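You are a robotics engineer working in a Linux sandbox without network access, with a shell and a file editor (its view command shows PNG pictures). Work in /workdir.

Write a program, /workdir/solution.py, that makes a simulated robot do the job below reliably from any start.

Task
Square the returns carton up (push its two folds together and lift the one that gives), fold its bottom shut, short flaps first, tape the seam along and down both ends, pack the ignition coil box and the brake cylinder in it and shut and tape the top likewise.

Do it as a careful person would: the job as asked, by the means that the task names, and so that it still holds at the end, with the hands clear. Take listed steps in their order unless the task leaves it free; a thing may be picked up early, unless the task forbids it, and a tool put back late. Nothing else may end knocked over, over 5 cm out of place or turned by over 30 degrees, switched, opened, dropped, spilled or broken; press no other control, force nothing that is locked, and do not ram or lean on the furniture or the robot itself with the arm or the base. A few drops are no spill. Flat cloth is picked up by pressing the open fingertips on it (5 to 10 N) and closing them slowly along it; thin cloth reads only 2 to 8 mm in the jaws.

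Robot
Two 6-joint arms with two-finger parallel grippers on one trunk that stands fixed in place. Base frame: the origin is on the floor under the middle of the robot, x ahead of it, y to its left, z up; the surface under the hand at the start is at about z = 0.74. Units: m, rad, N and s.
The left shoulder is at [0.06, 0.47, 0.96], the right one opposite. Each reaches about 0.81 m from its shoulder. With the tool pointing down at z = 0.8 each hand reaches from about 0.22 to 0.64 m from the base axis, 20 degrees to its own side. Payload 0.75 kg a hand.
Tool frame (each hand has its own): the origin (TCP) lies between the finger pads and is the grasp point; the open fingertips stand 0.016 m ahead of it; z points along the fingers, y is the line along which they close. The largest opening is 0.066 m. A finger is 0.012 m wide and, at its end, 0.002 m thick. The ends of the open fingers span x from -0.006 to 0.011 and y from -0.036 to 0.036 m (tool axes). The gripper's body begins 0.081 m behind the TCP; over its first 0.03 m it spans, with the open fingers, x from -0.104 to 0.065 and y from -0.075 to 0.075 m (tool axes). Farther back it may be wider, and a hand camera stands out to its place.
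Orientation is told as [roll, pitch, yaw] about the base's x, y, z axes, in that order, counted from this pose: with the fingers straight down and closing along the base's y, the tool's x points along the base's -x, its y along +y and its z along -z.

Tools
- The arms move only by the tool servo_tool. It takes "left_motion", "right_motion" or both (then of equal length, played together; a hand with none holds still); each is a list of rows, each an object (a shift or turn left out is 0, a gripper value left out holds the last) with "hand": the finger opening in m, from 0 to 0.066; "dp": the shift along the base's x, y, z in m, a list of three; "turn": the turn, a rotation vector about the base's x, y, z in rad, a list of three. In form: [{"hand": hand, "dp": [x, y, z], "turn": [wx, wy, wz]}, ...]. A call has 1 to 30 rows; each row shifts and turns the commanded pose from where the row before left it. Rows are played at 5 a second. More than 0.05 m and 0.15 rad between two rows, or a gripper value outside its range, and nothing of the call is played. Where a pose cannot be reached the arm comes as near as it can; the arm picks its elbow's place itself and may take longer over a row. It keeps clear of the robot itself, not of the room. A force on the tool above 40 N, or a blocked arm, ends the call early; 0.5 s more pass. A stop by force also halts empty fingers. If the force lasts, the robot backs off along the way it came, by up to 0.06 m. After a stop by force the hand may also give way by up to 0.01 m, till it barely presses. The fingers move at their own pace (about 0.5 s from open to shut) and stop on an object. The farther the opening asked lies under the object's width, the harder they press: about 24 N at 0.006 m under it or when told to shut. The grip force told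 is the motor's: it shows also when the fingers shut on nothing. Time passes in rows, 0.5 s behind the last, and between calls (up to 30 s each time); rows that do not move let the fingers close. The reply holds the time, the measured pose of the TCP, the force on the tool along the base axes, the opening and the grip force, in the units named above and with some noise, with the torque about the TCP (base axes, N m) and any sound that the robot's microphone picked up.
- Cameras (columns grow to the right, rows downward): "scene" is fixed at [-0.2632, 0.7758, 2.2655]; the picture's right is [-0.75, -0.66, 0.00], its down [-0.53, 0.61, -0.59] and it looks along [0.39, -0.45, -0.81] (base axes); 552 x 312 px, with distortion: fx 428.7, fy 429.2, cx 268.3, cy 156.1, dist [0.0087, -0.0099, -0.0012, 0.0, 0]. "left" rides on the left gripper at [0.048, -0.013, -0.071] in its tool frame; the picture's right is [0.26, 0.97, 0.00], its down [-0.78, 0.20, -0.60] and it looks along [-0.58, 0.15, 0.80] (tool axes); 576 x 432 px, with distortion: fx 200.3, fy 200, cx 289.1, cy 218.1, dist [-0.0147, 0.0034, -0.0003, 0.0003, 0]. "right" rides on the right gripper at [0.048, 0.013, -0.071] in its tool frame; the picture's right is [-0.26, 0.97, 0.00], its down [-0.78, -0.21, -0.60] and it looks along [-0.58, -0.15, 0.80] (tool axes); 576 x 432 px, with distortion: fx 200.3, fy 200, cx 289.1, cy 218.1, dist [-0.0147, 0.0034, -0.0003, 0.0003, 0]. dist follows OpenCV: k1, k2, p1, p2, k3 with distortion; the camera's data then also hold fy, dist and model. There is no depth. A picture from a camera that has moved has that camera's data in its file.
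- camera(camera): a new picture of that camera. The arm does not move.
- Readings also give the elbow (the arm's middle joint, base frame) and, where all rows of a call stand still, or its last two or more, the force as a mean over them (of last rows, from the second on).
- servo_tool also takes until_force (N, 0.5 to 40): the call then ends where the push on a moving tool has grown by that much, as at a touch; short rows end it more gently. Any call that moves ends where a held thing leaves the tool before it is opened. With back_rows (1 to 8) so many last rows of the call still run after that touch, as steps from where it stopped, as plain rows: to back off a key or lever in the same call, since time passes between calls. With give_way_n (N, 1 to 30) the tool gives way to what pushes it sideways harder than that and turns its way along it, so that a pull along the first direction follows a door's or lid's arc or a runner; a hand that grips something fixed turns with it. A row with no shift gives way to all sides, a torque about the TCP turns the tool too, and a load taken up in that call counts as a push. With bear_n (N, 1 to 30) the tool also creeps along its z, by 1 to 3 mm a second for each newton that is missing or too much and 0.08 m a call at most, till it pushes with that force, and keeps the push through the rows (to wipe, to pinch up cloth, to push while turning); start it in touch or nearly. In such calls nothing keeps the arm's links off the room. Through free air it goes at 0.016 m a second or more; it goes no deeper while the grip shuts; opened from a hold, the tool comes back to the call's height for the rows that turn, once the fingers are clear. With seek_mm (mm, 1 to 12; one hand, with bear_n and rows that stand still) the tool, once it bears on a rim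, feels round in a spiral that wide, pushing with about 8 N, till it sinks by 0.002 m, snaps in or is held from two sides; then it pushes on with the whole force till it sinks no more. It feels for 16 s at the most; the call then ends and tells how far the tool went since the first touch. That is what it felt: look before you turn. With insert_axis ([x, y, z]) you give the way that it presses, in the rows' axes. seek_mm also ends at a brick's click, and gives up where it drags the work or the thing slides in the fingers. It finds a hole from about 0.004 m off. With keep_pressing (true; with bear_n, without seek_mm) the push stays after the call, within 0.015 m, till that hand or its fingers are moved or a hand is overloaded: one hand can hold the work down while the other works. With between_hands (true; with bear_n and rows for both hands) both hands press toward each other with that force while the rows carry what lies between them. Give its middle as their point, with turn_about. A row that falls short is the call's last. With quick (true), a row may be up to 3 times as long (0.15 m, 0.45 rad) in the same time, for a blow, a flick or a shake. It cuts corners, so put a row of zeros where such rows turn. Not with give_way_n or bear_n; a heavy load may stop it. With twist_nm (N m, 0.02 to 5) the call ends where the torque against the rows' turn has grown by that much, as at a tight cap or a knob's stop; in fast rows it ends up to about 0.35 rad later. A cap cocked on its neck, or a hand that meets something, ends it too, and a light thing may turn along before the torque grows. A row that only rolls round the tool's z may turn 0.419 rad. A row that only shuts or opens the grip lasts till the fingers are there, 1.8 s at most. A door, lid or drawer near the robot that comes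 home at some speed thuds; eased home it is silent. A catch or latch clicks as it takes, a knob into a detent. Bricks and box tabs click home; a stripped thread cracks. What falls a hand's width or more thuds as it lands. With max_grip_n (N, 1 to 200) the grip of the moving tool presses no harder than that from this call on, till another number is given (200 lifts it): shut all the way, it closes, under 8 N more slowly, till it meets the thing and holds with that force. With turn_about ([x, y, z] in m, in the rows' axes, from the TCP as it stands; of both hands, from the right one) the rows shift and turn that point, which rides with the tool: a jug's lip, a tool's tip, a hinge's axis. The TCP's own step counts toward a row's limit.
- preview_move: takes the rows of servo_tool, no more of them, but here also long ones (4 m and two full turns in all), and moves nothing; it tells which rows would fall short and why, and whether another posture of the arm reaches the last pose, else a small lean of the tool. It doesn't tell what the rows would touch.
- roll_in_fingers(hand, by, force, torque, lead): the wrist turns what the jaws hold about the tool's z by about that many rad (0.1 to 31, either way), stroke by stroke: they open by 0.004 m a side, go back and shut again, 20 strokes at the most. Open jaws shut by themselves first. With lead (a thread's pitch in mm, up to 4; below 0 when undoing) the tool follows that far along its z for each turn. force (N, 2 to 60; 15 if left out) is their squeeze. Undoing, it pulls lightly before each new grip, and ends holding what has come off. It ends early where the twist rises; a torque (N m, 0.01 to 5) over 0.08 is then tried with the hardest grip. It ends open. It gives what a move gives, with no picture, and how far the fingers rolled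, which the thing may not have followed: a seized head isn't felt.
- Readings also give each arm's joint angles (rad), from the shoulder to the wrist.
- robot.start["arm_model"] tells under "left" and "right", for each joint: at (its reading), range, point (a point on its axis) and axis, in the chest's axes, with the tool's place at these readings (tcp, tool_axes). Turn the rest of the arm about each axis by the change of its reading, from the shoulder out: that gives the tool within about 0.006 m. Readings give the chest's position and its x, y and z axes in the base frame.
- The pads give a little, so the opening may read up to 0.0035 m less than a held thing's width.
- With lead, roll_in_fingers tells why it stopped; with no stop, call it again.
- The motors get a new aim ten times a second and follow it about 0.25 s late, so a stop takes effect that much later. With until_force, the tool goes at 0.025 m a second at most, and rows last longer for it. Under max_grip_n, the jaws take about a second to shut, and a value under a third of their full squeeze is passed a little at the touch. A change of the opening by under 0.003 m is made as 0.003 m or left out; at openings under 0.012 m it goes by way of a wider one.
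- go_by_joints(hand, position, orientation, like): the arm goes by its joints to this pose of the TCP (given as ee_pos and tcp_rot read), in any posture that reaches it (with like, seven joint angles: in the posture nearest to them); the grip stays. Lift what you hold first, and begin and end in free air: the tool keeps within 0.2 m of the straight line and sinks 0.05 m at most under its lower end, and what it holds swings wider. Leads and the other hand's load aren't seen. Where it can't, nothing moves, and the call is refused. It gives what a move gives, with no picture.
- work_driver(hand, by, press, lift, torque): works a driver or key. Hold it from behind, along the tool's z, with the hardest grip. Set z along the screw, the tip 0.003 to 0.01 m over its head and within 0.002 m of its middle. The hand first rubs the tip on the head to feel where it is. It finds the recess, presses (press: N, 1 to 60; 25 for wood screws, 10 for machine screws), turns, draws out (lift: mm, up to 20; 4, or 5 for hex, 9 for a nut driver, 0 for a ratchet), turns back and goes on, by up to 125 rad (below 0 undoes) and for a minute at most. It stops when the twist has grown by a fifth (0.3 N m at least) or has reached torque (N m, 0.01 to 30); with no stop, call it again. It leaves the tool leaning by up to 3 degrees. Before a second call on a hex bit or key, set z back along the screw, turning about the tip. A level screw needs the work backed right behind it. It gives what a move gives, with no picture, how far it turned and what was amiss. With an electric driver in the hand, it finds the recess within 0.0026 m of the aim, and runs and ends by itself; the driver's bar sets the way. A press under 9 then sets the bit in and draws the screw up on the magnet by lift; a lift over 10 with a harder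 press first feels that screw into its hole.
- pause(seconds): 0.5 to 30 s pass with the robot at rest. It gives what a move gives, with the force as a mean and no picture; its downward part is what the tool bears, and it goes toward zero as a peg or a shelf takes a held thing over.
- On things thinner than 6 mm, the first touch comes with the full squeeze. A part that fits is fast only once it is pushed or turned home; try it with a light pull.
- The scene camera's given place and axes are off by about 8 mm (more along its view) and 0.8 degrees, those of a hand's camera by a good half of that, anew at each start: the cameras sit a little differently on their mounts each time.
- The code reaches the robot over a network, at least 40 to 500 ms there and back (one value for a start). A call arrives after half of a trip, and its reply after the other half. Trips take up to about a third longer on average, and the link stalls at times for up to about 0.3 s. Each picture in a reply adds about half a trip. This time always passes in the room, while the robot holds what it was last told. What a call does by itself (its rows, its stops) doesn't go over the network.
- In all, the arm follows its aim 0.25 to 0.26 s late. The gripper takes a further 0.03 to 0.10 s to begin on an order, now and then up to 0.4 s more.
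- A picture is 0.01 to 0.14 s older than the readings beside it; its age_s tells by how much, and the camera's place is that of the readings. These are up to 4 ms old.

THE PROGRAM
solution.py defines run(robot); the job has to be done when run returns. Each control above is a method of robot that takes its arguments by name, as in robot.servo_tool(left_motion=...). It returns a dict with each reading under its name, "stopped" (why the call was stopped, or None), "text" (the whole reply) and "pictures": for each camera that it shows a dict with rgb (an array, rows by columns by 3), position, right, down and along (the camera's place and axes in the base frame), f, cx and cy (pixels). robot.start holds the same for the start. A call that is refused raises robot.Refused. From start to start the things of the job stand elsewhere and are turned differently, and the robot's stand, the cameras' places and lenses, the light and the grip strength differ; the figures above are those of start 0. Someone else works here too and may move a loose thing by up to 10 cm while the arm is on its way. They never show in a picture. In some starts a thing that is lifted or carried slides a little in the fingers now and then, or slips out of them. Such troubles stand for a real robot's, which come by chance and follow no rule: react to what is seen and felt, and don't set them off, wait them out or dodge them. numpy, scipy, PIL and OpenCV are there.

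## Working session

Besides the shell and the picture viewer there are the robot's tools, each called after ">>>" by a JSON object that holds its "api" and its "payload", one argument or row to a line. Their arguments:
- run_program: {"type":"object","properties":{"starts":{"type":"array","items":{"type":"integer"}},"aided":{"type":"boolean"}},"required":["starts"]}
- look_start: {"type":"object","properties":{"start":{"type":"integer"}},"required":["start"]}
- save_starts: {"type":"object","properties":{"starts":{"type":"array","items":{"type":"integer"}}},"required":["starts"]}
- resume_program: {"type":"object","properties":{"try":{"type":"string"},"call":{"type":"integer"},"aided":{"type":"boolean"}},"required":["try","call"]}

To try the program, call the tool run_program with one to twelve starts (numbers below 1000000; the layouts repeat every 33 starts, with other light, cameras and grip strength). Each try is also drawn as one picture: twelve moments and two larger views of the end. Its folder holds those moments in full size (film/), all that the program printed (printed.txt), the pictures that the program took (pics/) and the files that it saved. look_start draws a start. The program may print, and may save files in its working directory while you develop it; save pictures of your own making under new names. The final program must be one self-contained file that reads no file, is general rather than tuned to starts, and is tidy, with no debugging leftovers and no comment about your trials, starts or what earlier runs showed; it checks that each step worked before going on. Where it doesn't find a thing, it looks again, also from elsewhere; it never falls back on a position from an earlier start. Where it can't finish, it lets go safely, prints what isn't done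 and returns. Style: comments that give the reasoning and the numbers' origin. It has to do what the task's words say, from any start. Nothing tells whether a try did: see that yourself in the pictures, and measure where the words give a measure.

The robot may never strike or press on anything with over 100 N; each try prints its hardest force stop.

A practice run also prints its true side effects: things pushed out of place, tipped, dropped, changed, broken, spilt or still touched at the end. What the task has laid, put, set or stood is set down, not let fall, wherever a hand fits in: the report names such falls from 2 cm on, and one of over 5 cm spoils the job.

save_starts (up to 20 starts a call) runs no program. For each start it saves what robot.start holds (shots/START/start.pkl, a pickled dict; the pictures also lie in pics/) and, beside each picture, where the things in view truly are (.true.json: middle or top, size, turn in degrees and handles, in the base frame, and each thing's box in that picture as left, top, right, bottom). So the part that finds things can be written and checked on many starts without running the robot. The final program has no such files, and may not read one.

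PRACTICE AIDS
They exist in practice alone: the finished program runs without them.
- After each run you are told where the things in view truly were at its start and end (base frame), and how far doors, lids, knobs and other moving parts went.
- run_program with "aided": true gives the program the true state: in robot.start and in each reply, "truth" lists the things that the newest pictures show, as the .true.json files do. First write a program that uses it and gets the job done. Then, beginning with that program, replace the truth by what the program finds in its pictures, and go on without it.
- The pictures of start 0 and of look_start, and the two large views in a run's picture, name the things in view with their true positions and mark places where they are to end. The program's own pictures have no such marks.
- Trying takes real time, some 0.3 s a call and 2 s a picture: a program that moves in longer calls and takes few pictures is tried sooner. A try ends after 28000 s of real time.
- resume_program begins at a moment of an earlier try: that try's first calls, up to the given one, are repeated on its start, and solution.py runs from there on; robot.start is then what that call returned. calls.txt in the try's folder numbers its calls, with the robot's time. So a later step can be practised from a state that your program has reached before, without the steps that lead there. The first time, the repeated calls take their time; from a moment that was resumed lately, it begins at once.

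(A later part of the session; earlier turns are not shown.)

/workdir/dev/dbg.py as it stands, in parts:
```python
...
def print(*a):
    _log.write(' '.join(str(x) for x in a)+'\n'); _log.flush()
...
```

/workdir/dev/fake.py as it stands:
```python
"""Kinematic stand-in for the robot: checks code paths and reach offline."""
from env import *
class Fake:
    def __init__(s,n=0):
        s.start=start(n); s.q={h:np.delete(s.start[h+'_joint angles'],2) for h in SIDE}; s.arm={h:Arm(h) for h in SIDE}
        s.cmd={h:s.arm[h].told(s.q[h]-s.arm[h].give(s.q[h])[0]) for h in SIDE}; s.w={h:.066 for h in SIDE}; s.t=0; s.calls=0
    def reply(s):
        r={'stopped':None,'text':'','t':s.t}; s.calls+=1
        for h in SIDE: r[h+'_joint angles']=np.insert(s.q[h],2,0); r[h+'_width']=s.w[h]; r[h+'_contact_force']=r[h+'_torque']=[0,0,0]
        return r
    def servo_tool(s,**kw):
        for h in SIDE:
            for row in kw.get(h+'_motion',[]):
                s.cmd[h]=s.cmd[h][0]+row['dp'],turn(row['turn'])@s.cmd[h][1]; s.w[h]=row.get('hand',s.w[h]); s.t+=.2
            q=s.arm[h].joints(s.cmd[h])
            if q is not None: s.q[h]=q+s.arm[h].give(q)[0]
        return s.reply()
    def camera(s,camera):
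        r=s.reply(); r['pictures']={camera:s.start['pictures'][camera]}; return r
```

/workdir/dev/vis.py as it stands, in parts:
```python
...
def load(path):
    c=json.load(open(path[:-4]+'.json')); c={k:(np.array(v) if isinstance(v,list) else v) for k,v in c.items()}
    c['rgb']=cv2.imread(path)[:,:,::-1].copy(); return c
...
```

```bash
cd /workdir && cat dev/slips.py; for s in 29 54 55; do echo == $s; grep -n -E "TROUBLE|STAGE|stage|see_grasp|left the tool" runs/101_start$s/log.txt | cut -c1-150 | head -24; done
```

```text
import re,glob,sys,numpy as np
for f in sorted(sum([glob.glob('/workdir/runs/%s_start*/loud.txt'%r) for r in sys.argv[1:]],[])):
    ev=[]; last=None; lastg=None
    for l in open(f):
        if 'held thing left' in l and 'NOTE' in l: ev.append('OUT%s%s'%(l.split()[1],'R' if 'right hand' in l else 'L')); last=lastg=None
        m=re.match(r'#(\d+) (\S+) L\((\S+)\) e\S+ F\S+ w(\d+)(.*)',l)
        if m and ('move_part' in m[2] or 'set_down' in m[2]) and 28<int(m[4])<53:
            p=np.array(eval(m[3])); ds=[np.linalg.norm(np.array(eval(x))-p) for x in re.findall(r'[ib]\((\S+?)\)',m[5])]
            if ds and min(ds)<60:
                d=min(ds)
                if last is not None and last[0]>=int(m[1])-1 and d-last[1]>5 and last[2]==m[4]: ev.append('part#%s+%d'%(m[1],d-last[1]))
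                last=(int(m[1]),d,m[4])
        m=re.match(r'#(\d+) (\S+) R.* p(\S+) s\S+ tip (\S+) w(\S+)',l)
        if m and float(m[5])>15:
            t=np.array(eval(m[4]))
            if lastg is not None and int(m[1])-lastg[0]<12 and abs(t-lastg[1]).max()>14 and abs(float(m[3])-lastg[2])<30: ev.append('gun#%s:%s%s'%(m[1],m[2].split('>')[0][:9],tuple(int(x) for x in t-lastg[1])))
            lastg=(int(m[1]),t,float(m[3]))
    print(f.split('/')[3],*ev)
== 29
75:  see_grasp [ 42.9  -8.7 -11.8   0.7] 0.68
80:  see_grasp [ 43.   -7.9 -13.3  -0.7] 0.72
104:  see_grasp [ 42.8  -4.6 -10.3   0.8] 0.7
107:  NOTE #475 ['heard: thud', 'stopped in row 11 (right hand): the held thing left the tool'] w 0,0
108:!! TROUBLE return_gun a move was cut short (stopped in row 11 (right hand): the held thing left the tool; the commanded pose is now the measured o
116:!! TROUBLE return_gun the tape gun is not found
122:!! TROUBLE return_gun the tape gun is not found
128:!! TROUBLE return_gun the tape gun is not found
== 54
77:  see_grasp [ 41.2  -8.2 -10.2  -0.1] 0.61
80:  NOTE #335 ['heard: thud', 'stopped in row 7 (right hand): the held thing left the tool'] w 66,0
81:!! TROUBLE lay_strip a move was cut short (stopped in row 7 (right hand): the held thing left the tool; the commanded pose is now the measured one)
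91:!! TROUBLE lay_strip the tape gun is not found
99:!! TROUBLE lay_strip the tape gun is not found
107:!! TROUBLE lay_strip the tape gun is not found
== 55
75:  NOTE #297 ['heard: thud', 'stopped in row 9 (right hand): the held thing left the tool'] w 0,0
76:!! TROUBLE lay_strip a move was cut short (stopped in row 9 (right hand): the held thing left the tool; the commanded pose is now the measured one)
87:!! TROUBLE return_gun the tape gun is not found
93:!! TROUBLE return_gun the tape gun is not found
99:!! TROUBLE return_gun the tape gun is not found
117:!! TROUBLE lay_strip the tape gun is not found
125:!! TROUBLE lay_strip the tape gun is not found
133:!! TROUBLE lay_strip the tape gun is not found
```

```bash
cd /workdir && for s in 29:475 54:335 55:297; do st=${s%:*}; c=${s#*:}; echo == $st; grep -E "^#($((c-3))|$((c-2))|$((c-1))|$c|$((c+1))) " runs/101_start$st/loud.txt | cut -c1-230; done; python3 dev/slips.py 096 097 098 101 | grep OUT | cut -c1-150
```

```text
== 29
#472 tape_seam>lift_left L(241,-158,947) e-1,-1,5 F-1,-4,11 w0 l(296,-80,876) W88.5 b:l96,r96,f90,b90 t:l0,f0,b1
#473 tape_seam>lift_left L(242,-144,1004) e0,-1,2 F1,-12,-1 w0 l(295,-79,876) W88.5 b:l96,r96,f90,b90 t:l0,f0,b1
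#474 park>travel L(351,421,1088) e1,1,-2 F7,-1,2 w0 b:r96,f90,b90 t:
#475 put_gun_back>hang_gun R(380,-554,1151) e0,0,0 F1,-1,2 w0 p172.3 s-67.0 tip 333,247,-247 w0.0 roller 84,-310,-159 th-176
#476 retreat>retreat L(350,421,1087) e0,0,0 F0,0,-2 w0 b:r96,f90,b90 t:
== 54
#332 tack>fly R(338,-413,1244) e0,0,-1 F-2,1,-10 w22 p40.4 s-0.8 tip 3,-2,-2 w21.7 roller -4,-171,80 th73
#333 tack>lift_left L(315,-143,942) e2,1,0 F-1,3,6 w66 c(320,-198,876) y9.2 W89.7 b:l96,r96,f91,b91 t:l0,f-1,b2
#334 tack>lift_left L(315,-127,1004) e3,2,2 F3,-6,-2 w66 c(320,-198,876) y9.2 W89.7 b:l95,r96,f90,b91 t:l0,f-1,b2
#335 gun_aside>travel R(451,-551,1155) e0,0,0 F-1,-1,0 w0 p-179.3 s-88.5 tip 310,314,-194 w0.0 roller 176,-316,-169 th-179
#336 retreat>retreat L(315,-128,1007) e0,0,1 F0,0,-3 w66 c(320,-198,876) y9.2 W89.7 b:l95,r96,f90,b91 t:l0,f-1,b2
== 55
#294 ready_gun>tilt_gun R(503,-584,1117) e3,-4,0 F7,-2,-2 w22 p40.8 s-0.7 tip 4,-1,-5 w21.9 roller 176,-433,-44 th92
#295 ready_gun>tilt_gun R(503,-584,1117) e3,-4,0 F6,-2,-4 w22 p40.8 s-0.7 tip 4,-1,-5 w21.7 roller 176,-433,-44 th92
#296 gun_aside>travel R(453,-552,1149) e3,-2,-1 F1,-2,-8 w22 p40.9 s-0.2 tip 3,0,-5 w21.7 roller 93,-390,-17 th90
#297 see_grasp>travel R(355,-358,1271) e0,0,0 F0,1,1 w0 unseen
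#298 retreat>retreat L(347,419,1091) e0,0,0 F3,-1,-2 w0 l(262,40,876) W89.9 b:r96,f53,b53 t:
096_start19 OUT#570L OUT#791R
097_start10 OUT#111L part#562+14
097_start8 OUT#306R part#550+6 OUT#736R OUT#737R
098_start16 part#114+5 OUT#511R OUT#750L
098_start18 OUT#644R
098_start21 OUT#538L
098_start5 OUT#629L OUT#659L
101_start28 OUT#84L OUT#126L OUT#145L
101_start29 OUT#475R
101_start49 OUT#137L
101_start54 OUT#335R
101_start55 OUT#297R
101_start59 OUT#79L OUT#327R OUT#488R OUT#743L part#789+6
```

```bash
cd /workdir && cat dev/harness.py; cat dev/go.sh; cat dev/mk.py; cat dev/rec.py; cat dev/env.py
```

```text
# ======================= development only
import pickle, base64, traceback, time, zlib
np.set_printoptions(suppress=True,precision=4,linewidth=250)
_log=open('log.txt','w'); _n=[0]; _loud=open('loud.txt','w')
def LOG(*a):
    for f in (_log,_loud): f.write(' '.join(str(x) for x in a)+'\n'); f.flush()
def mm(v): return ','.join('%d'%round(1000*x) for x in v)
def TRACE(views,scene,points,edges,miss):
    boxes,poses=scene; _n[0]+=1
    for i,view in enumerate(views[:3]):
        im=view.rgb[:,:,::-1].copy(); k,n,uv,w,free=edges[i]; m=view.pixels(located(boxes,points,k),poses[i])
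        for j in range(len(k)):
            cv2.circle(im,tuple(int(round(t)) for t in m[j]),1,((0,255,0) if free[j] else (255,255,0)) if w[j]>0 and abs(miss[i][j])<1.5 else (0,0,255) if free[j] else (255,0,255),-1)
        cv2.imwrite('fit%03d_%d.jpg'%(DEV[0].n,i),im)
DEV=[None,None]; RAW=[]
def SAVE(name,im): cv2.imwrite('%s%03d.jpg'%(name,DEV[0].n),im)
class Dev(Job):
    loud=False; raw=False; hp=None
    def call(s,tool,**kw):
        r=super().call(tool,**kw); s.n+=1; s.note(r); DEV[1]=r
        x=[l for l in r['text'].split('\n') if l and not l.startswith(('taken','left_','right_','chest','t: ','truth','stops so far')) and (s.raw or 'joints allow' not in l)]
        hp=[l for l in x if l.startswith('hardest press')]
        if hp==s.hp: x=[l for l in x if l not in hp]
        elif hp: s.hp=hp
        if x and all(l.startswith('heard') and 'thud' not in l and 'crack' not in l for l in x): _loud.write('      '+x[0]+'\n')
        elif x: LOG('  NOTE #%d'%s.n,[l.replace('; the commanded pose is now the measured one','').replace(' (the readings are from after the stop)','')[:200] for l in x],*(['w',mm([s.width(h) for h in SIDE])] if r.get('stopped') else []))
        return r
    def play(s,paths,*a,**k):
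        try: super().play(paths,*a,**k)
        finally:
            by=[x.name for x in traceback.extract_stack()[:-1] if x.name not in('play','through','to','by','hold','grip','press','w','persist')][-2:]
            o='#%d %s'%(s.n,'>'.join(by))
            for h in [h for h in SIDE if h in paths]: o+=' %s(%s) e%s F%s w%.0f'%(h[0].upper(),mm(s.pose(h)[0]),mm(s.lag(h)),mm(V(*s.reply[h+'_contact_force'])/1000),s.width(h)*1000)
            if RIGHT in s.holding and RIGHT in paths: o+=s.guntext()
            elif LEFT in s.holding or 'move_part' in by or 'rake_nearer' in by: o+=''.join(' %s(%s)y%d'%(n[0],mm(s.T[n]['centre']),s.T[n]['yaw']) for n in ('ignition coil box','brake cylinder') if n in s.seen)
            else: o+=s.real()
            _loud.write(o+'\n'); _loud.flush()
    def note(s,r):
        t=r.get('truth') or []; s.seen=[x['name'].replace('returns carton ','') for x in t]; s.T.update(zip(s.seen,t))
    def real(s):
        T=s.T; o=''
        if 'left wall' in s.seen and 'right wall' in s.seen:
            a,b=(V(*T[n]['centre']) for n in ('left wall','right wall')); o+=' c(%s) y%.1f'%(mm((a+b)/2),(np.degrees(math.atan2(*(a-b)[1::-1])))%180-90)
        else:
            for n in ('left wall','right wall','back wall'):
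                if n in s.seen: o+=' %s(%s)'%(n[0],mm(T[n]['centre'])); break
        for n in ['left wall','right wall','back wall']:
            if n in s.seen: o+=' W%g'%round(T[n]['now'] if n!='back wall' else 180-T[n]['now'],1); break
        for e in ['bottom','top']:
            o+=' '+e[0]+':'+','.join('%s%d'%(w[0],round(T[w+' '+e+' flap']['now'])) for w in ['left','right','front','back'] if w+' '+e+' flap' in s.seen)
        return o
    def tell(s,hands=(),tag=''):
        o='#%d t%.0f %s'%(s.n,s.reply['t'],tag)
        for h in hands: o+=' %s(%s) e%s F%s w%.0f'%(h[0].upper(),mm(s.pose(h)[0]),mm(s.lag(h)),mm(V(*s.reply[h+'_contact_force'])/1000),s.width(h)*1000)
        LOG(o+s.real())
    def dump(s,v):
        d={k:x for k,x in v.__dict__.items() if k not in('red','yellow','light','card')}; d['T']={k:s.T[k] for k in s.seen}; d['rgb']=cv2.imencode('.png',v.rgb)[1]; d['carton']=s.carton and (s.carton.standing,s.carton.state.copy()); d['things']=dict(s.things); d['by']=[x.name for x in traceback.extract_stack()[-6:-2]]; d['tool']={h:s.pose(h) for h in SIDE}; d['width']={h:s.width(h) for h in SIDE}
        pickle.dump(d,open('view%03d.pkl'%s.n,'wb')); return v
    keep=False
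    def picture(s,c):
        v=super().picture(c)
        return s.dump(v) if s.keep else v
    def gunpose(s):
        if 'red tape gun' not in s.seen: return None
        g=s.T['red tape gun']; p,R=s.pose(RIGHT); c=V(*g['centre']); h=V(*g['handles'][0])
        e=unit(c-h); n=unit(np.cross(e,R[:,1])); gx=turn(-n*.1808)@e; return h,np.column_stack([gx,np.cross(n,gx),n])
    def guntext(s):
        g=s.gunpose()
        if g is None: return ' unseen'
        p,R=chain(inverse(s.pose(RIGHT)),g); o=R.T@(.014*Z-p); r=chain(g,(ROLLER,np.eye(3))); r=chain(inverse(s.top()),r); a=-r[1][:,0]
        return ' p%.1f s%.1f tip %s w%.1f roller %s th%.0f'%(np.degrees(math.atan2(R[0,0],R[2,0])),np.degrees(math.asin(R[1,0])),mm(o),1000*s.width(RIGHT),mm(r[0]),np.degrees(math.atan2(a[2],-a[1])))
    def guntell(s,tag=''): LOG('   gun',tag,s.guntext())
    def model(s,tag=''):
        c=s.carton; LOG('   model',tag,'c(%s) y%.1f W%.1f'%(mm(c.pose()[0]),*c.state[3:5]),np.round(c.state[5:]).astype(int),'| true'+s.real())
    stop=99
    def persist(s,step,*a,**k):
        def w(*a):
            if s.n>s.n0: s.mark(step.__name__)
            return step(*a)
        w.__name__=step.__name__; return super().persist(w,*a,**k)
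    def stage(s,i,name):
        LOG('=====',i,name); s.now=i
        if i>=s.stop: s.mark('end'); raise SystemExit
    def mark(s,name):
        if 't' not in DEV[1]: s.call('pause',seconds=.5)
        d={k:v for k,v in s.__dict__.items() if k not in('robot','reply','views','gun','coil','brake','table','way_back')}; d['spots']={k:getattr(s,k).spot for k in ('gun','coil','brake')}; d['cells']=s.table and np.int8([s.table.cells,s.table.top])
        d['arm']={h:a.error for h,a in s.arm.items()}; d['carton']=s.carton and s.carton.__dict__
        pickle.dump(d,open('mark_%s_%d.pkl'%(name,s.n),'wb')); LOG('-',name,'#%d'%s.n,'t%.0f'%s.reply['t'])
def start_picture(robot): return dict(rgb=np.zeros((8,8,3),np.uint8),position=Z,right=X,down=Y,along=Z,f=1,cx=0,cy=0)
def run(robot):
    s=DEV[0]=Dev(robot); s.n=0; s.T={}; s.note(robot.start)
    if STATE:
        d=pickle.loads(zlib.decompress(base64.b64decode(STATE)))
        for h,e in d.pop('arm').items(): s.arm[h].error=e
        c=d.pop('carton')
        for k,v in d.pop('spots',{}).items(): getattr(s,k).spot=v
        if c: s.carton=Carton(0,0,0); s.carton.__dict__.update(c)
        cells=d.pop('cells',None)
        if cells is not None: s.table=TableMap.__new__(TableMap); s.table.cells,s.table.top=cells[0],cells[1]>0; s.table.points=V(.1,-1.05,TABLE)+.005*np.stack([*np.indices((180,330)),np.zeros((180,330))],-1)
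        s.__dict__.update(d)
    s.n0=s.n
    try: main(s)
    except SystemExit: pass
    except Exception: LOG('\n'.join(l for l in traceback.format_exc().split('\n') if '^' not in l and '~~' not in l)[-500:]); s.tell(SIDE)
#!/bin/bash
# go.sh first stop [run:start mark|call] : builds the whole job from stage 'first' (resumed from that run's mark) to stage 'stop'
cd /workdir/dev; (cat m5.py; echo "FIRST=$1; STOP=$2; KEEP=${KEEP:-1}") > m6.py
python3 mk.py m6.py $3 $4
"""mk.py main.py [run[:start] mark]  -> solution.py"""
import sys,glob,base64,zlib,py_compile
s=''.join(open(f).read() for f in sorted(glob.glob('/workdir/src/p[0-9]*.py')))+open('/workdir/dev/harness.py').read()+open('/workdir/dev/'+sys.argv[1]).read()
st=''
if len(sys.argv)>2:
    r=sys.argv[2].split(':'); f=sorted(glob.glob('/workdir/runs/%03d_start%s/mark_%s.pkl'%(int(r[0]),r[1] if len(r)>1 else '*',('*_%s' if sys.argv[3].isdigit() else '%s_*')%sys.argv[3])))[0]
    st=base64.b64encode(zlib.compress(open(f,'rb').read())).decode(); print('resume',f.split('/')[3],f.split('_')[-1][:-4])
open('/workdir/solution.py','w').write(s+'\nSTATE=%r\n'%st); py_compile.compile('/workdir/solution.py',doraise=True)
"""rebuilds a Job from a mark, on the kinematic stand-in"""
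from fake import *
def job(run,st,n):
    d=pickle.load(open(glob.glob('/workdir/runs/%03d_start%d/mark_*_%d.pkl'%(run,st,n))[0],'rb'))
    f=Fake(0); f.q=dict(d['q']); f.cmd=dict(d['sent']); f.start=dict(f.reply(),pictures=f.start['pictures']); s=Job(f)
    for h,e in d.pop('arm').items(): s.arm[h].error=e
    c=d.pop('carton')
    for k,v in d.pop('spots',{}).items(): getattr(s,k).spot=v
    if c: s.carton=Carton(0,0,0); s.carton.__dict__.update(c)
    cells=d.pop('cells',None)
    if cells is not None: s.table=TableMap.__new__(TableMap); s.table.cells,s.table.top=cells[0],cells[1]>0; s.table.points=V(.1,-1.05,TABLE)+.005*np.stack([*np.indices((180,330)),np.zeros((180,330))],-1)
    s.__dict__.update(d); s.touch=lambda *a,**k:None; s.still_there=lambda *a,**k:None; s.model=s.tell=s.guntell=lambda *a:None
    return s
def Jf(arm,q):
    p,R=arm.told(q); J=np.zeros((6,6))
    for i in range(6):
        p2,R2=arm.told(q+1e-5*np.eye(6)[i]); J[:,i]=np.r_[p2-p,turn_between(R,R2)]/1e-5
    return np.linalg.inv(J.T)[:3]
if __name__=='__main__':
    s=job(98,5,440); p,R=s.carton.pose(); part=s.brake; part.spot=V(.6592,.2402,-1.25)
    plan=s.plan(part,[(0,V(*(p+R@V(x,-.04,0))[:2],s.carton.state[3])) for x in (-.013,.013)])
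    s.width=lambda h:.031; pl=s.play
    def play(paths,*a,**k):
        if LEFT in s.holding and sys._getframe(1).f_code.co_name=='travel':
            arm=s.arm[LEFT]; q0=s.q[LEFT]
            for i,ps in enumerate(paths[LEFT]):
                q=arm.joints(ps); tau=np.sign(q-q0)*arm.give(q)[1]*arm.STIFFNESS
                print(i+1,np.round(ps[0],3),np.round(q,2),np.round(q-q0,2),'%.3f'%arm.spare(ps),np.round(norm(Jf(arm,q)@tau)),np.round(norm(Jf(arm,q)@(q-q0)*5),1)); q0=q
        return pl(paths,*a,**k)
    s.play=play; s.move_part(part,*plan)
import pickle, json, glob, time, sys
for f in sorted(glob.glob('/workdir/src/p[0-9]*.py')): exec(compile(open(f).read(),f,'exec'))
np.set_printoptions(suppress=True,precision=4,linewidth=200)
LAST=[]
import os
def LOG(*a):
    if not os.environ.get('Q'): print(*a)
def SAVE(n,im): cv2.imwrite('/workdir/view/%s.png'%n,im)
def TRACE(*a): LAST[:]=a
def drawn(i=0,scale=1):
    views,(boxes,poses),points,edges,miss=LAST; view=views[i]
    im=cv2.resize(view.rgb[:,:,::-1],None,fx=scale,fy=scale,interpolation=cv2.INTER_CUBIC)
    k,n,uv,w,free=edges[i]; m=view.pixels(located(boxes,points,k),poses[i])
    for j in range(len(k)):
        cv2.circle(im,tuple(int(round(t)) for t in (m[j]+.5)*scale-.5),1,((0,255,0) if free[j] else (255,255,0)) if w[j]>0 and abs(miss[i][j])<1.5 else (0,0,255) if free[j] else (255,0,255),-1)
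    return im
def sheet(ims,cols,name='a',size=None):
    ims=[cv2.resize(i,size or ims[0].shape[1::-1],interpolation=cv2.INTER_AREA) for i in ims]
    while len(ims)%cols: ims.append(np.zeros_like(ims[0]))
    cv2.imwrite('/workdir/view/%s.png'%name,np.vstack([np.hstack(ims[i:i+cols]) for i in range(0,len(ims),cols)]))
def start(n): return pickle.load(open('/workdir/shots/%d/start.pkl'%n,'rb'))
def truth(n):
    T={}
    for c in ('scene','left','right'):
        for t in json.load(open('/workdir/shots/%d/pics/000_%s.true.json'%(n,c)))['things']: T[t['name'].replace('returns carton ','')]=t
    return T
def loadview(f):
    d=pickle.load(open(f,'rb')); p,R=d['pose']
    if d['rgb'].ndim<3: d['rgb']=cv2.imdecode(d['rgb'],1)
    v=View(dict(rgb=d['rgb'],position=p,right=R[:,0],down=R[:,1],along=R[:,2],f=d['focus'][0],fy=d['focus'][1],cx=d['centre'][0],cy=d['centre'][1],dist=d['distortion']),d.get('cast')); v.__dict__.update(d); return v
def views(run,st=0): return [loadview(f) for f in sorted(glob.glob('/workdir/runs/%03d_start%d/view*.pkl'%(run,st)))]
def ortho(v,c,z,span=(.36,.2),res=.0005,yaw=0):
    R=about(Z,yaw); xs=np.arange(-span[0]/2,span[0]/2,res); ys=np.arange(span[1]/2,-span[1]/2,-res)
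    P=np.stack(np.meshgrid(xs,ys),-1); P=np.concatenate([P,0*P[...,:1]],-1)@R.T+V(c[0],c[1],z); uv=np.float32(v.pixels(P))
    return cv2.remap(v.rgb[:,:,::-1].copy(),uv[...,0],uv[...,1],cv2.INTER_CUBIC)
def ld(run,st,n):
    v=loadview('/workdir/runs/%03d_start%d/view%03d.pkl'%(run,st,n))
    if run<89: v.hidden=v.hidden[3:]
    return v
def lst(run,st,by):
    fs=sorted(glob.glob('/workdir/runs/%03d_start%d/view*.pkl'%(run,st)),key=lambda f:int(f.split('view')[-1][:-4]))
    return [int(f.split('view')[-1][:-4]) for f in fs if by in pickle.load(open(f,'rb'))['by']]
def cart(v): c=Carton(0,0,0); c.standing,c.state=v.carton[0],v.carton[1].copy(); return c
```

```bash
cd /workdir/dev && cat > t_f.py <<'EOF'
from env import *
for run,st,calls in ((96,19,[791]),(97,8,[306,736]),(98,16,[511]),(98,18,[644]),(101,29,[475]),(101,54,[335]),(101,55,[297]),(101,59,[327,488])):
    fs=sorted(int(f.split('view')[-1][:-4]) for f in glob.glob('/workdir/runs/%03d_start%d/view*.pkl'%(run,st)))
    for c in calls:
        L=[l for l in open('/workdir/runs/%03d_start%d/loud.txt'%(run,st)) if l.startswith('#%d '%c)]
        for n in [n for n in fs if n>c]:
            d=pickle.load(open('/workdir/runs/%03d_start%d/view%03d.pkl'%(run,st,n),'rb'))
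            if 'red tape gun' in d['T']:
                g=d['T']['red tape gun']; print(run,st,c,L[0][:50] if L else '',n,{k:g[k] for k in g if k in('centre','yaw','tilt','handles')},np.round(d['carton'][1][:4],2)); break
EOF
python3 t_f.py; sed -n 1,140p ../src/p2_eye.py
```

```text
96 19 791 #791 return_gun>put_gun_back R(570,-675,1027) e0,0 799 {'centre': [0.546, -0.476, 0.767], 'yaw': 4.0, 'tilt': 176, 'handles': [[0.452, -0.465, 0.761]]} [ 0.37 -0.18  0.79  5.54]
97 8 306 #306 ready_gun>tilt_gun R(582,-682,969) e0,0,0 F3, 314 {'centre': [0.584, -0.75, 0.769], 'yaw': 30.0, 'tilt': 0, 'handles': [[0.512, -0.812, 0.769]]} [ 0.34 -0.2   0.87  8.21]
97 8 736 #736 return_gun>put_gun_back R(621,-733,1021) e0,0 744 {'centre': [0.493, -0.833, 0.769], 'yaw': -7.0, 'tilt': 0, 'handles': [[0.398, -0.839, 0.769]]} [ 0.35 -0.2   0.79  6.16]
98 16 511 #511 put_gun_back>hang_gun R(361,-532,1187) e0,0,0 519 {'centre': [0.368, -0.364, 0.769], 'yaw': -135.0, 'tilt': 0, 'handles': [[0.423, -0.286, 0.769]]} [ 0.32 -0.21  0.88  5.59]
98 18 644 #644 ready_gun>tilt_gun R(572,-554,943) e0,0,0 F2, 652 {'centre': [0.611, -0.591, 0.769], 'yaw': 38.0, 'tilt': 0, 'handles': [[0.548, -0.662, 0.769]]} [ 0.37 -0.18  0.79  4.25]
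101 29 475 #475 put_gun_back>hang_gun R(380,-554,1151) e0,0,0 483 {'centre': [0.457, -0.344, 0.789], 'yaw': -112.0, 'tilt': 90, 'handles': [[0.492, -0.258, 0.772]]} [ 0.32 -0.2   0.87 10.03]
101 54 335 #335 gun_aside>travel R(451,-551,1155) e0,0,0 F-1, 343 {'centre': [0.517, -0.336, 0.789], 'yaw': -98.0, 'tilt': 90, 'handles': [[0.53, -0.244, 0.772]]} [ 0.32 -0.2   0.87  9.33]
101 55 297 #297 see_grasp>travel R(355,-358,1271) e0,0,0 F0,1 305 {'centre': [0.449, -0.232, 0.767], 'yaw': -97.0, 'tilt': 176, 'handles': [[0.477, -0.142, 0.761]]} [ 0.32 -0.21  0.87  6.77]
101 59 327 #327 ready_gun>take_gun R(424,-795,847) e0,0,0 F-2 341 {'centre': [0.509, -0.784, 0.769], 'yaw': 0.0, 'tilt': 0, 'handles': [[0.415, -0.802, 0.769]]} [ 0.32 -0.19  0.87 12.09]
101 59 488 #488 ready_gun>take_gun R(439,-778,858) e0,0,0 F-1 502 {'centre': [0.517, -0.771, 0.769], 'yaw': -1.0, 'tilt': 0, 'handles': [[0.423, -0.786, 0.769]]} [ 0.32 -0.19  0.87 11.43]


# ---------------------------------------------------------------------------------------------- pictures

TABLE = .74
TABLE_TOP = block((-1, -2, 0), (2, 2, TABLE))
PLATFORM = block((-.4, -.56, .78), (.185, .56, .85))  # the robot's own deck overhangs the table
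DECK = [PLATFORM, *(block((0, y - .06, .85), (.12, y + .06, 1)) for y in (.47, -.47))]  # with the arms' feet


def colour_cast(hues):
    """How far the table's hue, the commonest one near green, lies from that in neutral light."""
    neutral = found = V(-.3, .18)
    for radius in (.2, .15, .12, .12):
        near = hues[norm(hues - found, axis=1) < radius]
        found = np.median(near, 0) if len(near) else found
    return found - neutral


class View:
    """A picture with its lens. Its pose is the camera's place and its axes right, down, along."""

    def __init__(self, picture, cast=None):
        self.rgb = picture['rgb']
        self.size = V(*self.rgb.shape[1::-1])
        self.pose = V(*picture['position']), np.column_stack([picture[k] for k in ('right', 'down', 'along')])
        self.focus, self.centre = V(picture['f'], picture.get('fy', picture['f'])), V(picture['cx'], picture['cy'])
        self.distortion = V(*picture.get('dist', [0] * 5))
        self.hidden = []  # boxes that stand in the way
        # Ratios of the colours do not change with the brightness. Without the camera's cast, log(red / green) and
        # log(green / blue) are -0.3 and 0.18 on the table, 0.2 and 0.36 on cardboard and 0.5 and 1.1 on tape.
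        r, g, b = np.log(cv2.GaussianBlur(self.rgb.astype(np.float32), (0, 0), .8) + 4).transpose(2, 0, 1)
        hues, self.light = np.stack([r - g, g - b], -1), (r + g + b) / 3
        self.cast = colour_cast(hues[self.light > 3.5]) if cast is None else cast
        self.red, self.yellow = np.float32(hues - self.cast).transpose(2, 0, 1)
        self.card = np.clip((self.red + .3) / .5, 0, 1) * np.clip((self.red + self.yellow + .05) / .5, 0, 1)

    def pixels(self, points, pose=None):
        p, R = pose or self.pose
        d = (points - p) @ R
        x, y = (d[..., i] / np.maximum(d[..., 2], 1e-3) for i in (0, 1))
        k1, k2, p1, p2, k3 = self.distortion
        r = np.minimum(x * x + y * y, 5)
        gain = 1 + r * (k1 + r * (k2 + r * k3))
        bent = [x * gain + 2 * p1 * x * y + p2 * r, y * gain + 2 * p2 * x * y + p1 * r]
        return np.stack(bent, -1) * self.focus + self.centre

    def rays(self, uv, pose=None):
        flat = cv2.undistortPoints(((uv - self.centre) / self.focus).reshape(-1, 1, 2), np.eye(3), self.distortion)
        d = np.c_[flat[:, 0], np.ones(len(uv))] @ (pose or self.pose)[1].T
        return d / norm(d, axis=1, keepdims=True)

    def shows(self, uv, margin=5):
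        return ((uv > margin) & (uv < self.size - 1 - margin)).all(-1)

    def paint(self, solids, shrink):
        """A picture, shrunk by that much, of convex solids (points, number), with the nearer ones on top."""
        picture, (eye, R) = np.zeros((self.size[::-1] // shrink).astype(int), np.uint8), self.pose
        for points, number in sorted(solids, key=lambda solid: -norm(solid[0].mean(0) - eye)):
            if ((points - eye) @ R[:, 2]).max() > .01:
                uv = np.clip((self.pixels(points) + .5) / shrink - .5, -2000, 2000)
                cv2.fillConvexPoly(picture, cv2.convexHull(np.int32(uv * 8)), number, shift=3)
        return picture

    def gains(self, colour, shrink, others=()):
        """From 1 where the picture has this colour to -1 where not; 0 where something may stand in the way."""
        image = cv2.resize(np.clip(colour(self), -1, 1), np.int32(self.size // shrink), interpolation=cv2.INTER_AREA)
        return image * (self.paint([(corners(box), 1) for box in [*self.hidden, *others]], shrink) == 0)

    def at(self, image, points):
        """What an image of this view's size holds where the points show; 0 outside it."""
        uv = self.pixels(points)
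        return sample(image, uv) * self.shows(uv)


class Match:
    """Scores solids (points, colour) by the pixels of their colours that they cover in the views."""

    def __init__(self, views, colours, shrink, others=()):
        self.views, self.shrink, self.numbers = views, shrink, {c: i + 2 for i, c in enumerate(colours)}
        self.gains = [[view.gains(colour, shrink, others) for colour in colours] for view in views]

    def covered(self, solids):
        solids = [(points, self.numbers.get(colour, 1)) for points, colour in solids]
        pictures = [view.paint(solids, self.shrink) for view in self.views]
        return np.concatenate([gain[picture == i + 2] for picture, gains in zip(pictures, self.gains)
                               for i, gain in enumerate(gains)])

    def best(self, solids, x, steps, span=0):
        """The x for which solids(x) score most, and that score: first on a grid within span, then by simplex."""
        def loss(k):
            return -self.covered(solids(x + steps * k)).sum()

        k = V(*min(itertools.product(*(np.arange(-n, n + 1) for n in np.floor(span / steps + 1e-6))), key=loss))
        for size in (.5, -.25):
            simplex = k + size * np.eye(len(x) + 1, len(x))
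            k = minimize(loss, k, method='Nelder-Mead', options=dict(initial_simplex=simplex, xatol=.03, fatol=1e9)).x
        return x + steps * k, -loss(k)


def sample(image, uv):
    return map_coordinates(image, [uv[..., 1], uv[..., 0]], order=1, mode='nearest')


def cast(origin, rays, boxes):
    """How far each ray goes till it meets one of the boxes, and that face's outward normal."""
    middle, axes, half = boxes
    start, d = np.einsum('bi,bij->bj', origin - middle, axes), np.einsum('ni,bij->nbj', rays, axes) + 1e-9
    enter = -start / d - half / abs(d)
    t = enter.max(2)
    t = np.where((t < (-start / d + half / abs(d)).min(2)) & (t > 0), t, np.inf)
    i, box = np.arange(len(rays)), t.argmin(1)
    axis = enter[i, box].argmax(1)
    return t[i, box], -axes[box, :, axis] * np.sign(d[i, box, axis])[:, None]


def edge_points(halves):
    """Points every 11 mm along the boxes' long edges: the box, the place in shares of its half sizes, the axis."""
    return stack([(box, np.roll([t, a, b], axis), axis) for box, half in enumerate(halves)
                  for axis in np.flatnonzero(half > .011)
                  for t in np.linspace(-1, 1, 2 * int(half[axis] / .0055) + 1)[1::2]
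                  for a in (1, -1) for b in (1, -1)])


def located(boxes, points, chosen):
    box, share = points[0][chosen], points[1][chosen]
    return boxes[0][box] + np.einsum('nij,nj->ni', boxes[1][box], share * boxes[2][box])


def outline(view, pose, boxes, points):
    """The edge points that should show, their outward normals in the picture, and whether the room is behind
    them (else it is a board that faces another way)."""
    (box, share, axis), eye = points, pose[0]
    i = np.arange(len(box))
    P, R = located(boxes, points, i), boxes[1][box]
    one, other = (R[i, :, (axis + k) % 3] * share[i, (axis + k) % 3, None] for k in (1, 2))
    uv = view.pixels(P, pose)
    rim = ((eye - P) * one).sum(1) * ((eye - P) * other).sum(1) < 0
    k = np.flatnonzero(rim & view.shows(uv) & ((P - eye) @ pose[1][:, 2] > .03))
    if not len(k):
```

```bash
cd /workdir && cp -r src old/src_101 && cat dev/ed.py && grep -n "roll\b\|\.roll\|rolls\|\.height" src/*.py | cut -c1-170 && sed -n '/^def end_holds/,/^class/p' src/p5_tube.py && sed -n '/def carry/,$p' src/p5_tube.py
```

```text
def sub(f,a,b,n=1):
    f='/workdir/'+f; s=open(f).read(); assert s.count(a)==n,(f,a,s.count(a)); open(f,'w').write(s.replace(a,b))
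def span(f,a,b,new):
    f='/workdir/'+f; s=open(f).read(); assert s.count(a)==1,(f,a,s.count(a)); i=s.index(a); j=s.index(b,i) if b else len(s); open(f,'w').write(s[:i]+new+s[j:])
P={i:'src/'+n for i,n in enumerate(['p1_arm.py','p2_eye.py','p3_things.py','p4_place.py','p5_tube.py','p6_flaps.py','p7_gun.py','p8_parts.py','p9_job.py'],1)}
src/p1_arm.py:24:DOWN = np.diag([-1., 1, -1])  # the tool's axes at roll = pitch = yaw = 0
src/p2_eye.py:119:    return stack([(box, np.roll([t, a, b], axis), axis) for box, half in enumerate(halves)
src/p3_things.py:54:        self.name, self.height, self.solids, self.spot, self.roll = name, height, solids, None, 0
src/p3_things.py:60:        return chain(on_table(*(self.spot if spot is None else spot), self.height), (0 * Z, about(X, self.roll)))
src/p3_things.py:73:    def locate(self, views, near, span, table, others=(), rolls=(0,)):
src/p3_things.py:79:        match, level = Match(views, self.colours, 1, others), table.points + Z * (self.height + self.bounds[0][2])
src/p3_things.py:83:        for self.roll in rolls:
src/p3_things.py:93:            found.append((sum(g.sum() for g in gains), min(g.sum() / (abs(g).sum() + 200) for g in gains), self.roll, spot))
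src/p3_things.py:94:        _, quality, self.roll, self.spot = max(found)
src/p3_things.py:98:# The shapes are measured in pictures. The tape gun's frame: x along the handle to the front, y toward the roll, z
src/p3_things.py:99:# along the roll's axis, away from the side plate on which the gun lies.
src/p4_place.py:140:        for distance, elevation, azimuth, roll in itertools.product(distances, elevations, azimuths, range(0, 360, 40)):
src/p4_place.py:141:            R = frame(-heading(azimuth, elevation), heading(azimuth + 90, 0)) @ about(Z, roll) @ about(Y, 5)
src/p7_gun.py:59:        self.see_thing(RIGHT, self.gun, [GUN_AREA, (V(.5, -.4, 0), (.3, .45, 180))], rolls=(0, 180))
src/p7_gun.py:62:        return self.gun.roll == 0 and (abs(self.gun.spot - self.gun_place) < V(.025, .025, 12)).all()
src/p7_gun.py:67:        arm, room, side, choice = self.arm[RIGHT], stack(self.beside(self.gun)), 1 if self.gun.roll == 0 else -1, []
src/p7_gun.py:155:        self.gun.spot, self.gun.roll = self.gun_place, 0
src/p7_gun.py:165:    def roll(self, rows, until=None):
src/p7_gun.py:166:        """Takes the roller along the rows, or till that sound: tape rips off the roll and snaps when it parts.
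src/p7_gun.py:190:        self.roll(TACK, until='snap')
src/p7_gun.py:199:        stuck = self.roll([(.138, -.04, 95, -3, 0, 2)], until='rip')
src/p7_gun.py:201:            if self.roll(UP_LEFT_WALL[:1] + more, until='rip') or stuck:
src/p7_gun.py:203:        self.roll([*(UP_LEFT_WALL[1:] + more), *ALONG_SEAM, *DOWN_RIGHT_WALL])
src/p7_gun.py:204:        self.roll([(-.137, -.05, slope, 9, 0, -6) for slope in (48, 55, 62)], until='snap')
src/p8_parts.py:150:        seen.height, views = FLOOR, [self.look(h, V(*p[:2], TABLE), 90 * SIDE[h], 80, .36) for h in (RIGHT, LEFT)]
def end_holds(middle, yaw, turned=0, lean=0, out=0., up=Z):
    """Both hands' poses on the carton's end walls. Their cameras point away from 'up', which turns with it, but for
    10 degrees that keep the wrists off their stops."""
    origin = middle, about(Z, yaw) @ about(Y, turned)
    return {h: tip_at(origin, .022 * up + Y * side * (LONG / 2 + BOARD + out),
                      about(Y, 10) @ about(X, side * lean) @ frame(-Y * side, -up)) for h, side in SIDE.items()}


class Tube(Workplace):
    def carry(self, spot, angle=0):
        """Takes the carton between both hands by its end walls, turns it by the angle about its long axis (at 90
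        the side that faces the robot goes up) and stands it on the spot. The left hand is open and the right one shut,
        since three points always bear where four may not; the left fingertips lie 66 mm apart, so their friction
        turns the carton. Near the table the hands lean, by less than the 15 degrees up to which the tips grip."""
        c = self.carton
        p, flip = c.pose()[0], abs(angle) == 180
        new = Carton(*spot, True, c.state[4], *c.state[5:].reshape(2, 4)[::-1 if angle else 1])
        goal, hands = new.pose()[0], functools.partial(end_holds, up=-Z if flip else Z)

        def squeeze(yaw):
            return {h: -12 * side * heading(yaw + 90, 0) for h, side in SIDE.items()}

        yaw, high = c.state[3], TABLE + .2 if angle else p[2] + .006
        lean = (20, -12) if flip else (12, 0) if angle else (12, 12)
        for h, pose in hands(p + Z * .01, yaw, 0, lean[0], .04).items():
            self.travel(h, pose, OPEN * (h == LEFT))
        self.to(hands(p - Z * .005, yaw, 0, lean[0], .008), .01, free=True)
        self.to(hands(p, yaw, 0, lean[0]), .002, push=squeeze(yaw))
        if (self.lag(RIGHT) - self.lag(LEFT)) @ heading(yaw + 90, 0) > .018:
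            raise Trouble('the carton is not between the hands')
        self.to(hands(V(*p[:2], high), yaw, 0, 0 if angle else 12), .012)
        for share in np.linspace(0, 1, 4)[1:]:
            now = yaw + share * (spot[2] - yaw)
            self.to(hands(V(*(p + share * (goal - p))[:2], high), now, share * angle, 0 if angle else 12), .015,
                    push=squeeze(now))
        self.to(hands(goal + Z * (.015 if angle else .005), spot[2], angle, lean[1]), .01)
        self.to(hands(goal - Z * .004, spot[2], angle, lean[1]), .003)
        self.to(hands(goal, spot[2], angle, lean[1], .01), .003, free=True)
        self.to(hands(goal + Z * .02, spot[2], angle, lean[1], .05), .015, free=True)
        self.carton = new
```

```bash
cd /workdir && cat src/p8_parts.py
```

```text
# ---------------------------------------------------------------------------------------------- the two parts

# The height of the middle, how far beyond it the fingertips go, how far the hand may lean across the part, the
# opening, the part's width and the grip. 12 N bears the coil box and spares its thin card.
HOLDS = {'ignition coil box': (.028, 0, (0,), OPEN, .05, 12), 'brake cylinder': (.019, .002, (0, -10, 10, -20, 20), .05, .033, 20)}
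FAR_EDGE = {'ignition coil box': (-.005, .025, .055), 'brake cylinder': (-.015, .008, .034)}  # beside the brake's nipple
WEIGHT = 4  # N, of either part
FLOOR = .006  # the carton's bottom is one or two boards thick


class Parts(Gun):

    def grasps(self, part):
        """Poses of the hand in the part's frame, each with a cost for being far from upright. A leaning hand stays a
        little higher, or its lower finger would catch the brake's foot."""
        height, depth, leans, *_ = HOLDS[part.name]
        return [(1e-4 * (abs(tilt) + 2 * abs(lean)),
                 tip_at((Z * height, about(Z, half) @ about(X, lean)), Z * (7e-5 * abs(lean) - depth), about(Y, tilt) @ DOWN))
                for half in (0, 180) for tilt in (0, -15, 15, -30, 30, -45, 45, -58, 58) for lean in leans]

    def way_down(self, part, spot, grasp, room, limit):
        """The best straight way to this spot that strains the arm less than the limit: how much room the hand and
        the part have on it, a cost for stretch and strain, and its two ends; or None. Into the carton it begins
        above the flaps, which reach 0.19 m high."""
        arm, inside, opening = self.arm[LEFT], self.in_carton(spot), HOLDS[part.name][3]
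        end = shifted(chain(on_table(*spot), grasp), Z * FLOOR * inside)
        body, ways = outline_points(chain(on_table(*spot), part.bounds[:2]) + part.bounds[2:]), []
        for rise in [V(0, y, .215) for y in (0, .03, .06)] if inside else [.04 * Z - .05 * end[1][:, 2]]:
            shifts, top = np.linspace(0 * Z, rise, 7 if inside else 3), shifted(end, rise)
            qs = [arm.joints(shifted(end, shift)) for shift in shifts]
            if all(q is not None for q in qs) and self.gap(LEFT, qs[0], opening, stack([TABLE_TOP])) > 0:
                gap = min(*(self.gap(LEFT, q, opening, room) for q in qs), .025,
                          box_distance((body + shifts[:, None]).reshape(-1, 3), room).min())
                strain = max(arm.strain(q, WEIGHT) for q in qs)
                if gap > .002 and strain < limit:
                    ways.append((gap, .4 * max(.02 - arm.spare(top), 0) + .15 * max(strain - 1.33, 0), top, end))
        return max(ways, key=lambda way: way[0] - way[1], default=None)

    def plan(self, part, goals, limit, later=()):
        """The ways down to the part and to the best of the goals (cost, spot) with one and the same grasp, or None.
        The second way also keeps clear of the boxes in later, so that the part can be fetched once they are there."""
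        now, then = stack(self.beside(part)), stack([*self.beside(part), *later])
        picks = [(cost, grasp, self.way_down(part, part.spot, grasp, now, limit)) for cost, grasp in self.grasps(part)]
        best, found = -1, None
        for (price, spot), (cost, grasp, pick) in itertools.product(sorted(goals, key=lambda goal: goal[0]), picks):
            if pick and pick[0] - pick[1] - price - cost > best and (place := self.way_down(part, spot, grasp, then, 1.4)):
                score = min(pick[0], place[0]) - pick[1] - place[1] - price - cost
                if score > best:
                    best, found = score, (grasp, pick[2:], place[2:], spot)
        LOG('  plan', part.name, part.spot, found and '%s %.4f %s %s' % (found[3], best, np.round(found[0][1][:, 2], 2), V(*[self.arm[LEFT].strain(self.arm[LEFT].joints(w[1]), WEIGHT) for w in found[1:3]]).round(2)))
        return found

    def free_spots(self, part, keep_out):
        """Goals on the table, clear of the boxes in keep_out. Up to 0.53 m out an upright hand can take the part."""
        others = stack([box for name, box in self.things.items() if name != part.name] + [PLATFORM])
        goals = []
        for spot in itertools.product(np.arange(.26, .73, .02), np.arange(.08, .56, .02), range(0, 180, 30)):
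            reach = norm(self.arm[LEFT].shoulder[:2] - spot[:2])
            if .28 < reach < .68:
                middle, axes, half = part.box(spot)
                points = outline_points((middle, axes, half))
                if (self.table.top[self.table.index(outline_points((middle, axes, half + .01)))].all()
                        and box_distance(points, keep_out).min() > 0 and box_distance(points, others).min() > .035):
                    goals.append((.1 * max(reach - .53, 0) + .02 * (.56 - spot[1]), V(*spot)))
        return goals

    def move_part(self, part, grasp, pick, place, spot):
        *_, opening, width, force = HOLDS[part.name]
        self.park(RIGHT)
        self.travel(LEFT, pick[0], opening)
        self.still_there(LEFT, part)
        self.settle([LEFT])
        self.to({LEFT: shifted(pick[1], Z * .003)}, .01, free=True)
        self.to({LEFT: pick[1]}, .003, free=True)
        self.grip({LEFT: 0}, 8, max_grip_n=force)
        self.hold([LEFT], 1, max_grip_n=force)
        if not width - .008 < self.width(LEFT) < width + .003:
            self.grip({LEFT: opening}, max_grip_n=200)
            self.to({LEFT: pick[0]}, .015, free=True)
            raise Trouble(f'the {part.name} is not between the fingers')
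        (p, R), (middle, _, half) = inverse(grasp), part.bounds
        self.load[LEFT] = V(*[(*p + R @ (middle + X * x * half[0]), norm(half[1:])) for x in (-.6, 0, .6)])
        self.burden[LEFT] = WEIGHT * Z, p + R @ middle
        self.holding.add(LEFT)
        self.way_back = part, pick
        del self.things[part.name]
        self.to({LEFT: pick[0]}, .012, free=True)
        self.set_down(part, place)
        part.spot = spot

    def set_down(self, part, way):
        """Lowers the part till it bears, which may be early if it has slid in the fingers. Where no touch is felt
        even 16 mm too low, it has been sliding back up in them."""
        self.travel(LEFT, way[0])
        self.to({LEFT: between(*way, 1 - .02 / (way[0][0] - way[1][0])[2])}, .012, free=True)
        self.to({LEFT: shifted(way[1], Z * .014)}, .004, free=True)
        self.settle([LEFT])
        with contextlib.suppress(Trouble):
            self.touch([LEFT], reach=.03)
        self.let_go(LEFT)
        self.grip({LEFT: min(OPEN, self.width(LEFT) + .012)}, 4, max_grip_n=200)
        self.to({LEFT: way[0]}, .015, free=True)

    def retreat(self):
        """A part that is still in the hand goes back to where it was taken."""
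        super().retreat()
        if LEFT in self.holding:
            with contextlib.suppress(Trouble):
                self.set_down(*self.way_back)

    def rake_nearer(self, part):
        """Far out the hand can take the part only by pointing along it, so one that lies crosswise is raked nearer.
        The slanted fingers hook over its far upper edge and press on it, so that it slides and does not tip."""
        p, R = part.pose()
        outward = unit((p - self.arm[LEFT].shoulder) * V(1, 1, 0))
        along, across = (R[:, i] * np.sign(R[:, i] @ outward) for i in (0, 1))
        edge = p + np.array([along, across, Z]).T @ FAR_EDGE[part.name]
        room, body = stack(self.beside(part)), outline_points(part.box())
        for length, askew, slope in itertools.product((.12, .08, .05), (0, 10, -10, 20, -20, 30, -30), range(50, 25, -5)):
            ahead = about(Z, askew) @ across
            axes = frame(ahead - Z * math.tan(rad(slope)), Z)
            hook, shifts = (edge + axes @ V(.008, 0, .003), axes), np.linspace(0 * Z, -length * ahead, 7)
            if (ahead @ outward > .4 and all(self.arm[LEFT].spare(shifted(hook, shift)) > .006 for shift in shifts)
                    and all(self.gap(LEFT, self.arm[LEFT].joints(shifted(hook, shift)), 0, room) > 0
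                            and box_distance(body + shift, room).min() > 0 for shift in shifts)):
                break
        else:
            raise Trouble(f'the {part.name} is out of reach')
        self.park(RIGHT)
        self.travel(LEFT, shifted(hook, Z * .04 - .04 * ahead), 0)
        self.still_there(LEFT, part)
        self.to({LEFT: shifted(hook, Z * .015)}, .008, free=True)
        self.to({LEFT: hook}, .003, push={LEFT: -6 * Z - 2 * ahead})
        self.by({LEFT: -length * ahead}, .006)
        self.by({LEFT: .01 * ahead + .05 * Z}, .01, free=True)
        part.spot = part.spot - V(*length * ahead[:2], 0)

    def move_aside(self, part, keep_out, later=()):
        plan = self.plan(part, self.free_spots(part, keep_out), 1.47, later)
        if plan:
            self.move_part(part, *plan)
        else:
            self.rake_nearer(part)

    def see_packed(self, part):
        """Whether it lies in the carton; if so, it has its spot there."""
        seen, p = copy.copy(part), self.carton.pose()[0]
        seen.height, views = FLOOR, [self.look(h, V(*p[:2], TABLE), 90 * SIDE[h], 80, .36) for h in (RIGHT, LEFT)]
        others = [box for name, box in self.things.items() if name != part.name]
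        quality = seen.locate(views, V(*p[:2], 0), (.07, .1, 90), self.table, others)
        LOG('  see_packed', part.name, seen.spot, round(quality, 2))
        if quality > .3:
            part.spot, self.things[part.name] = seen.spot, seen.box()
        return quality > .3
```

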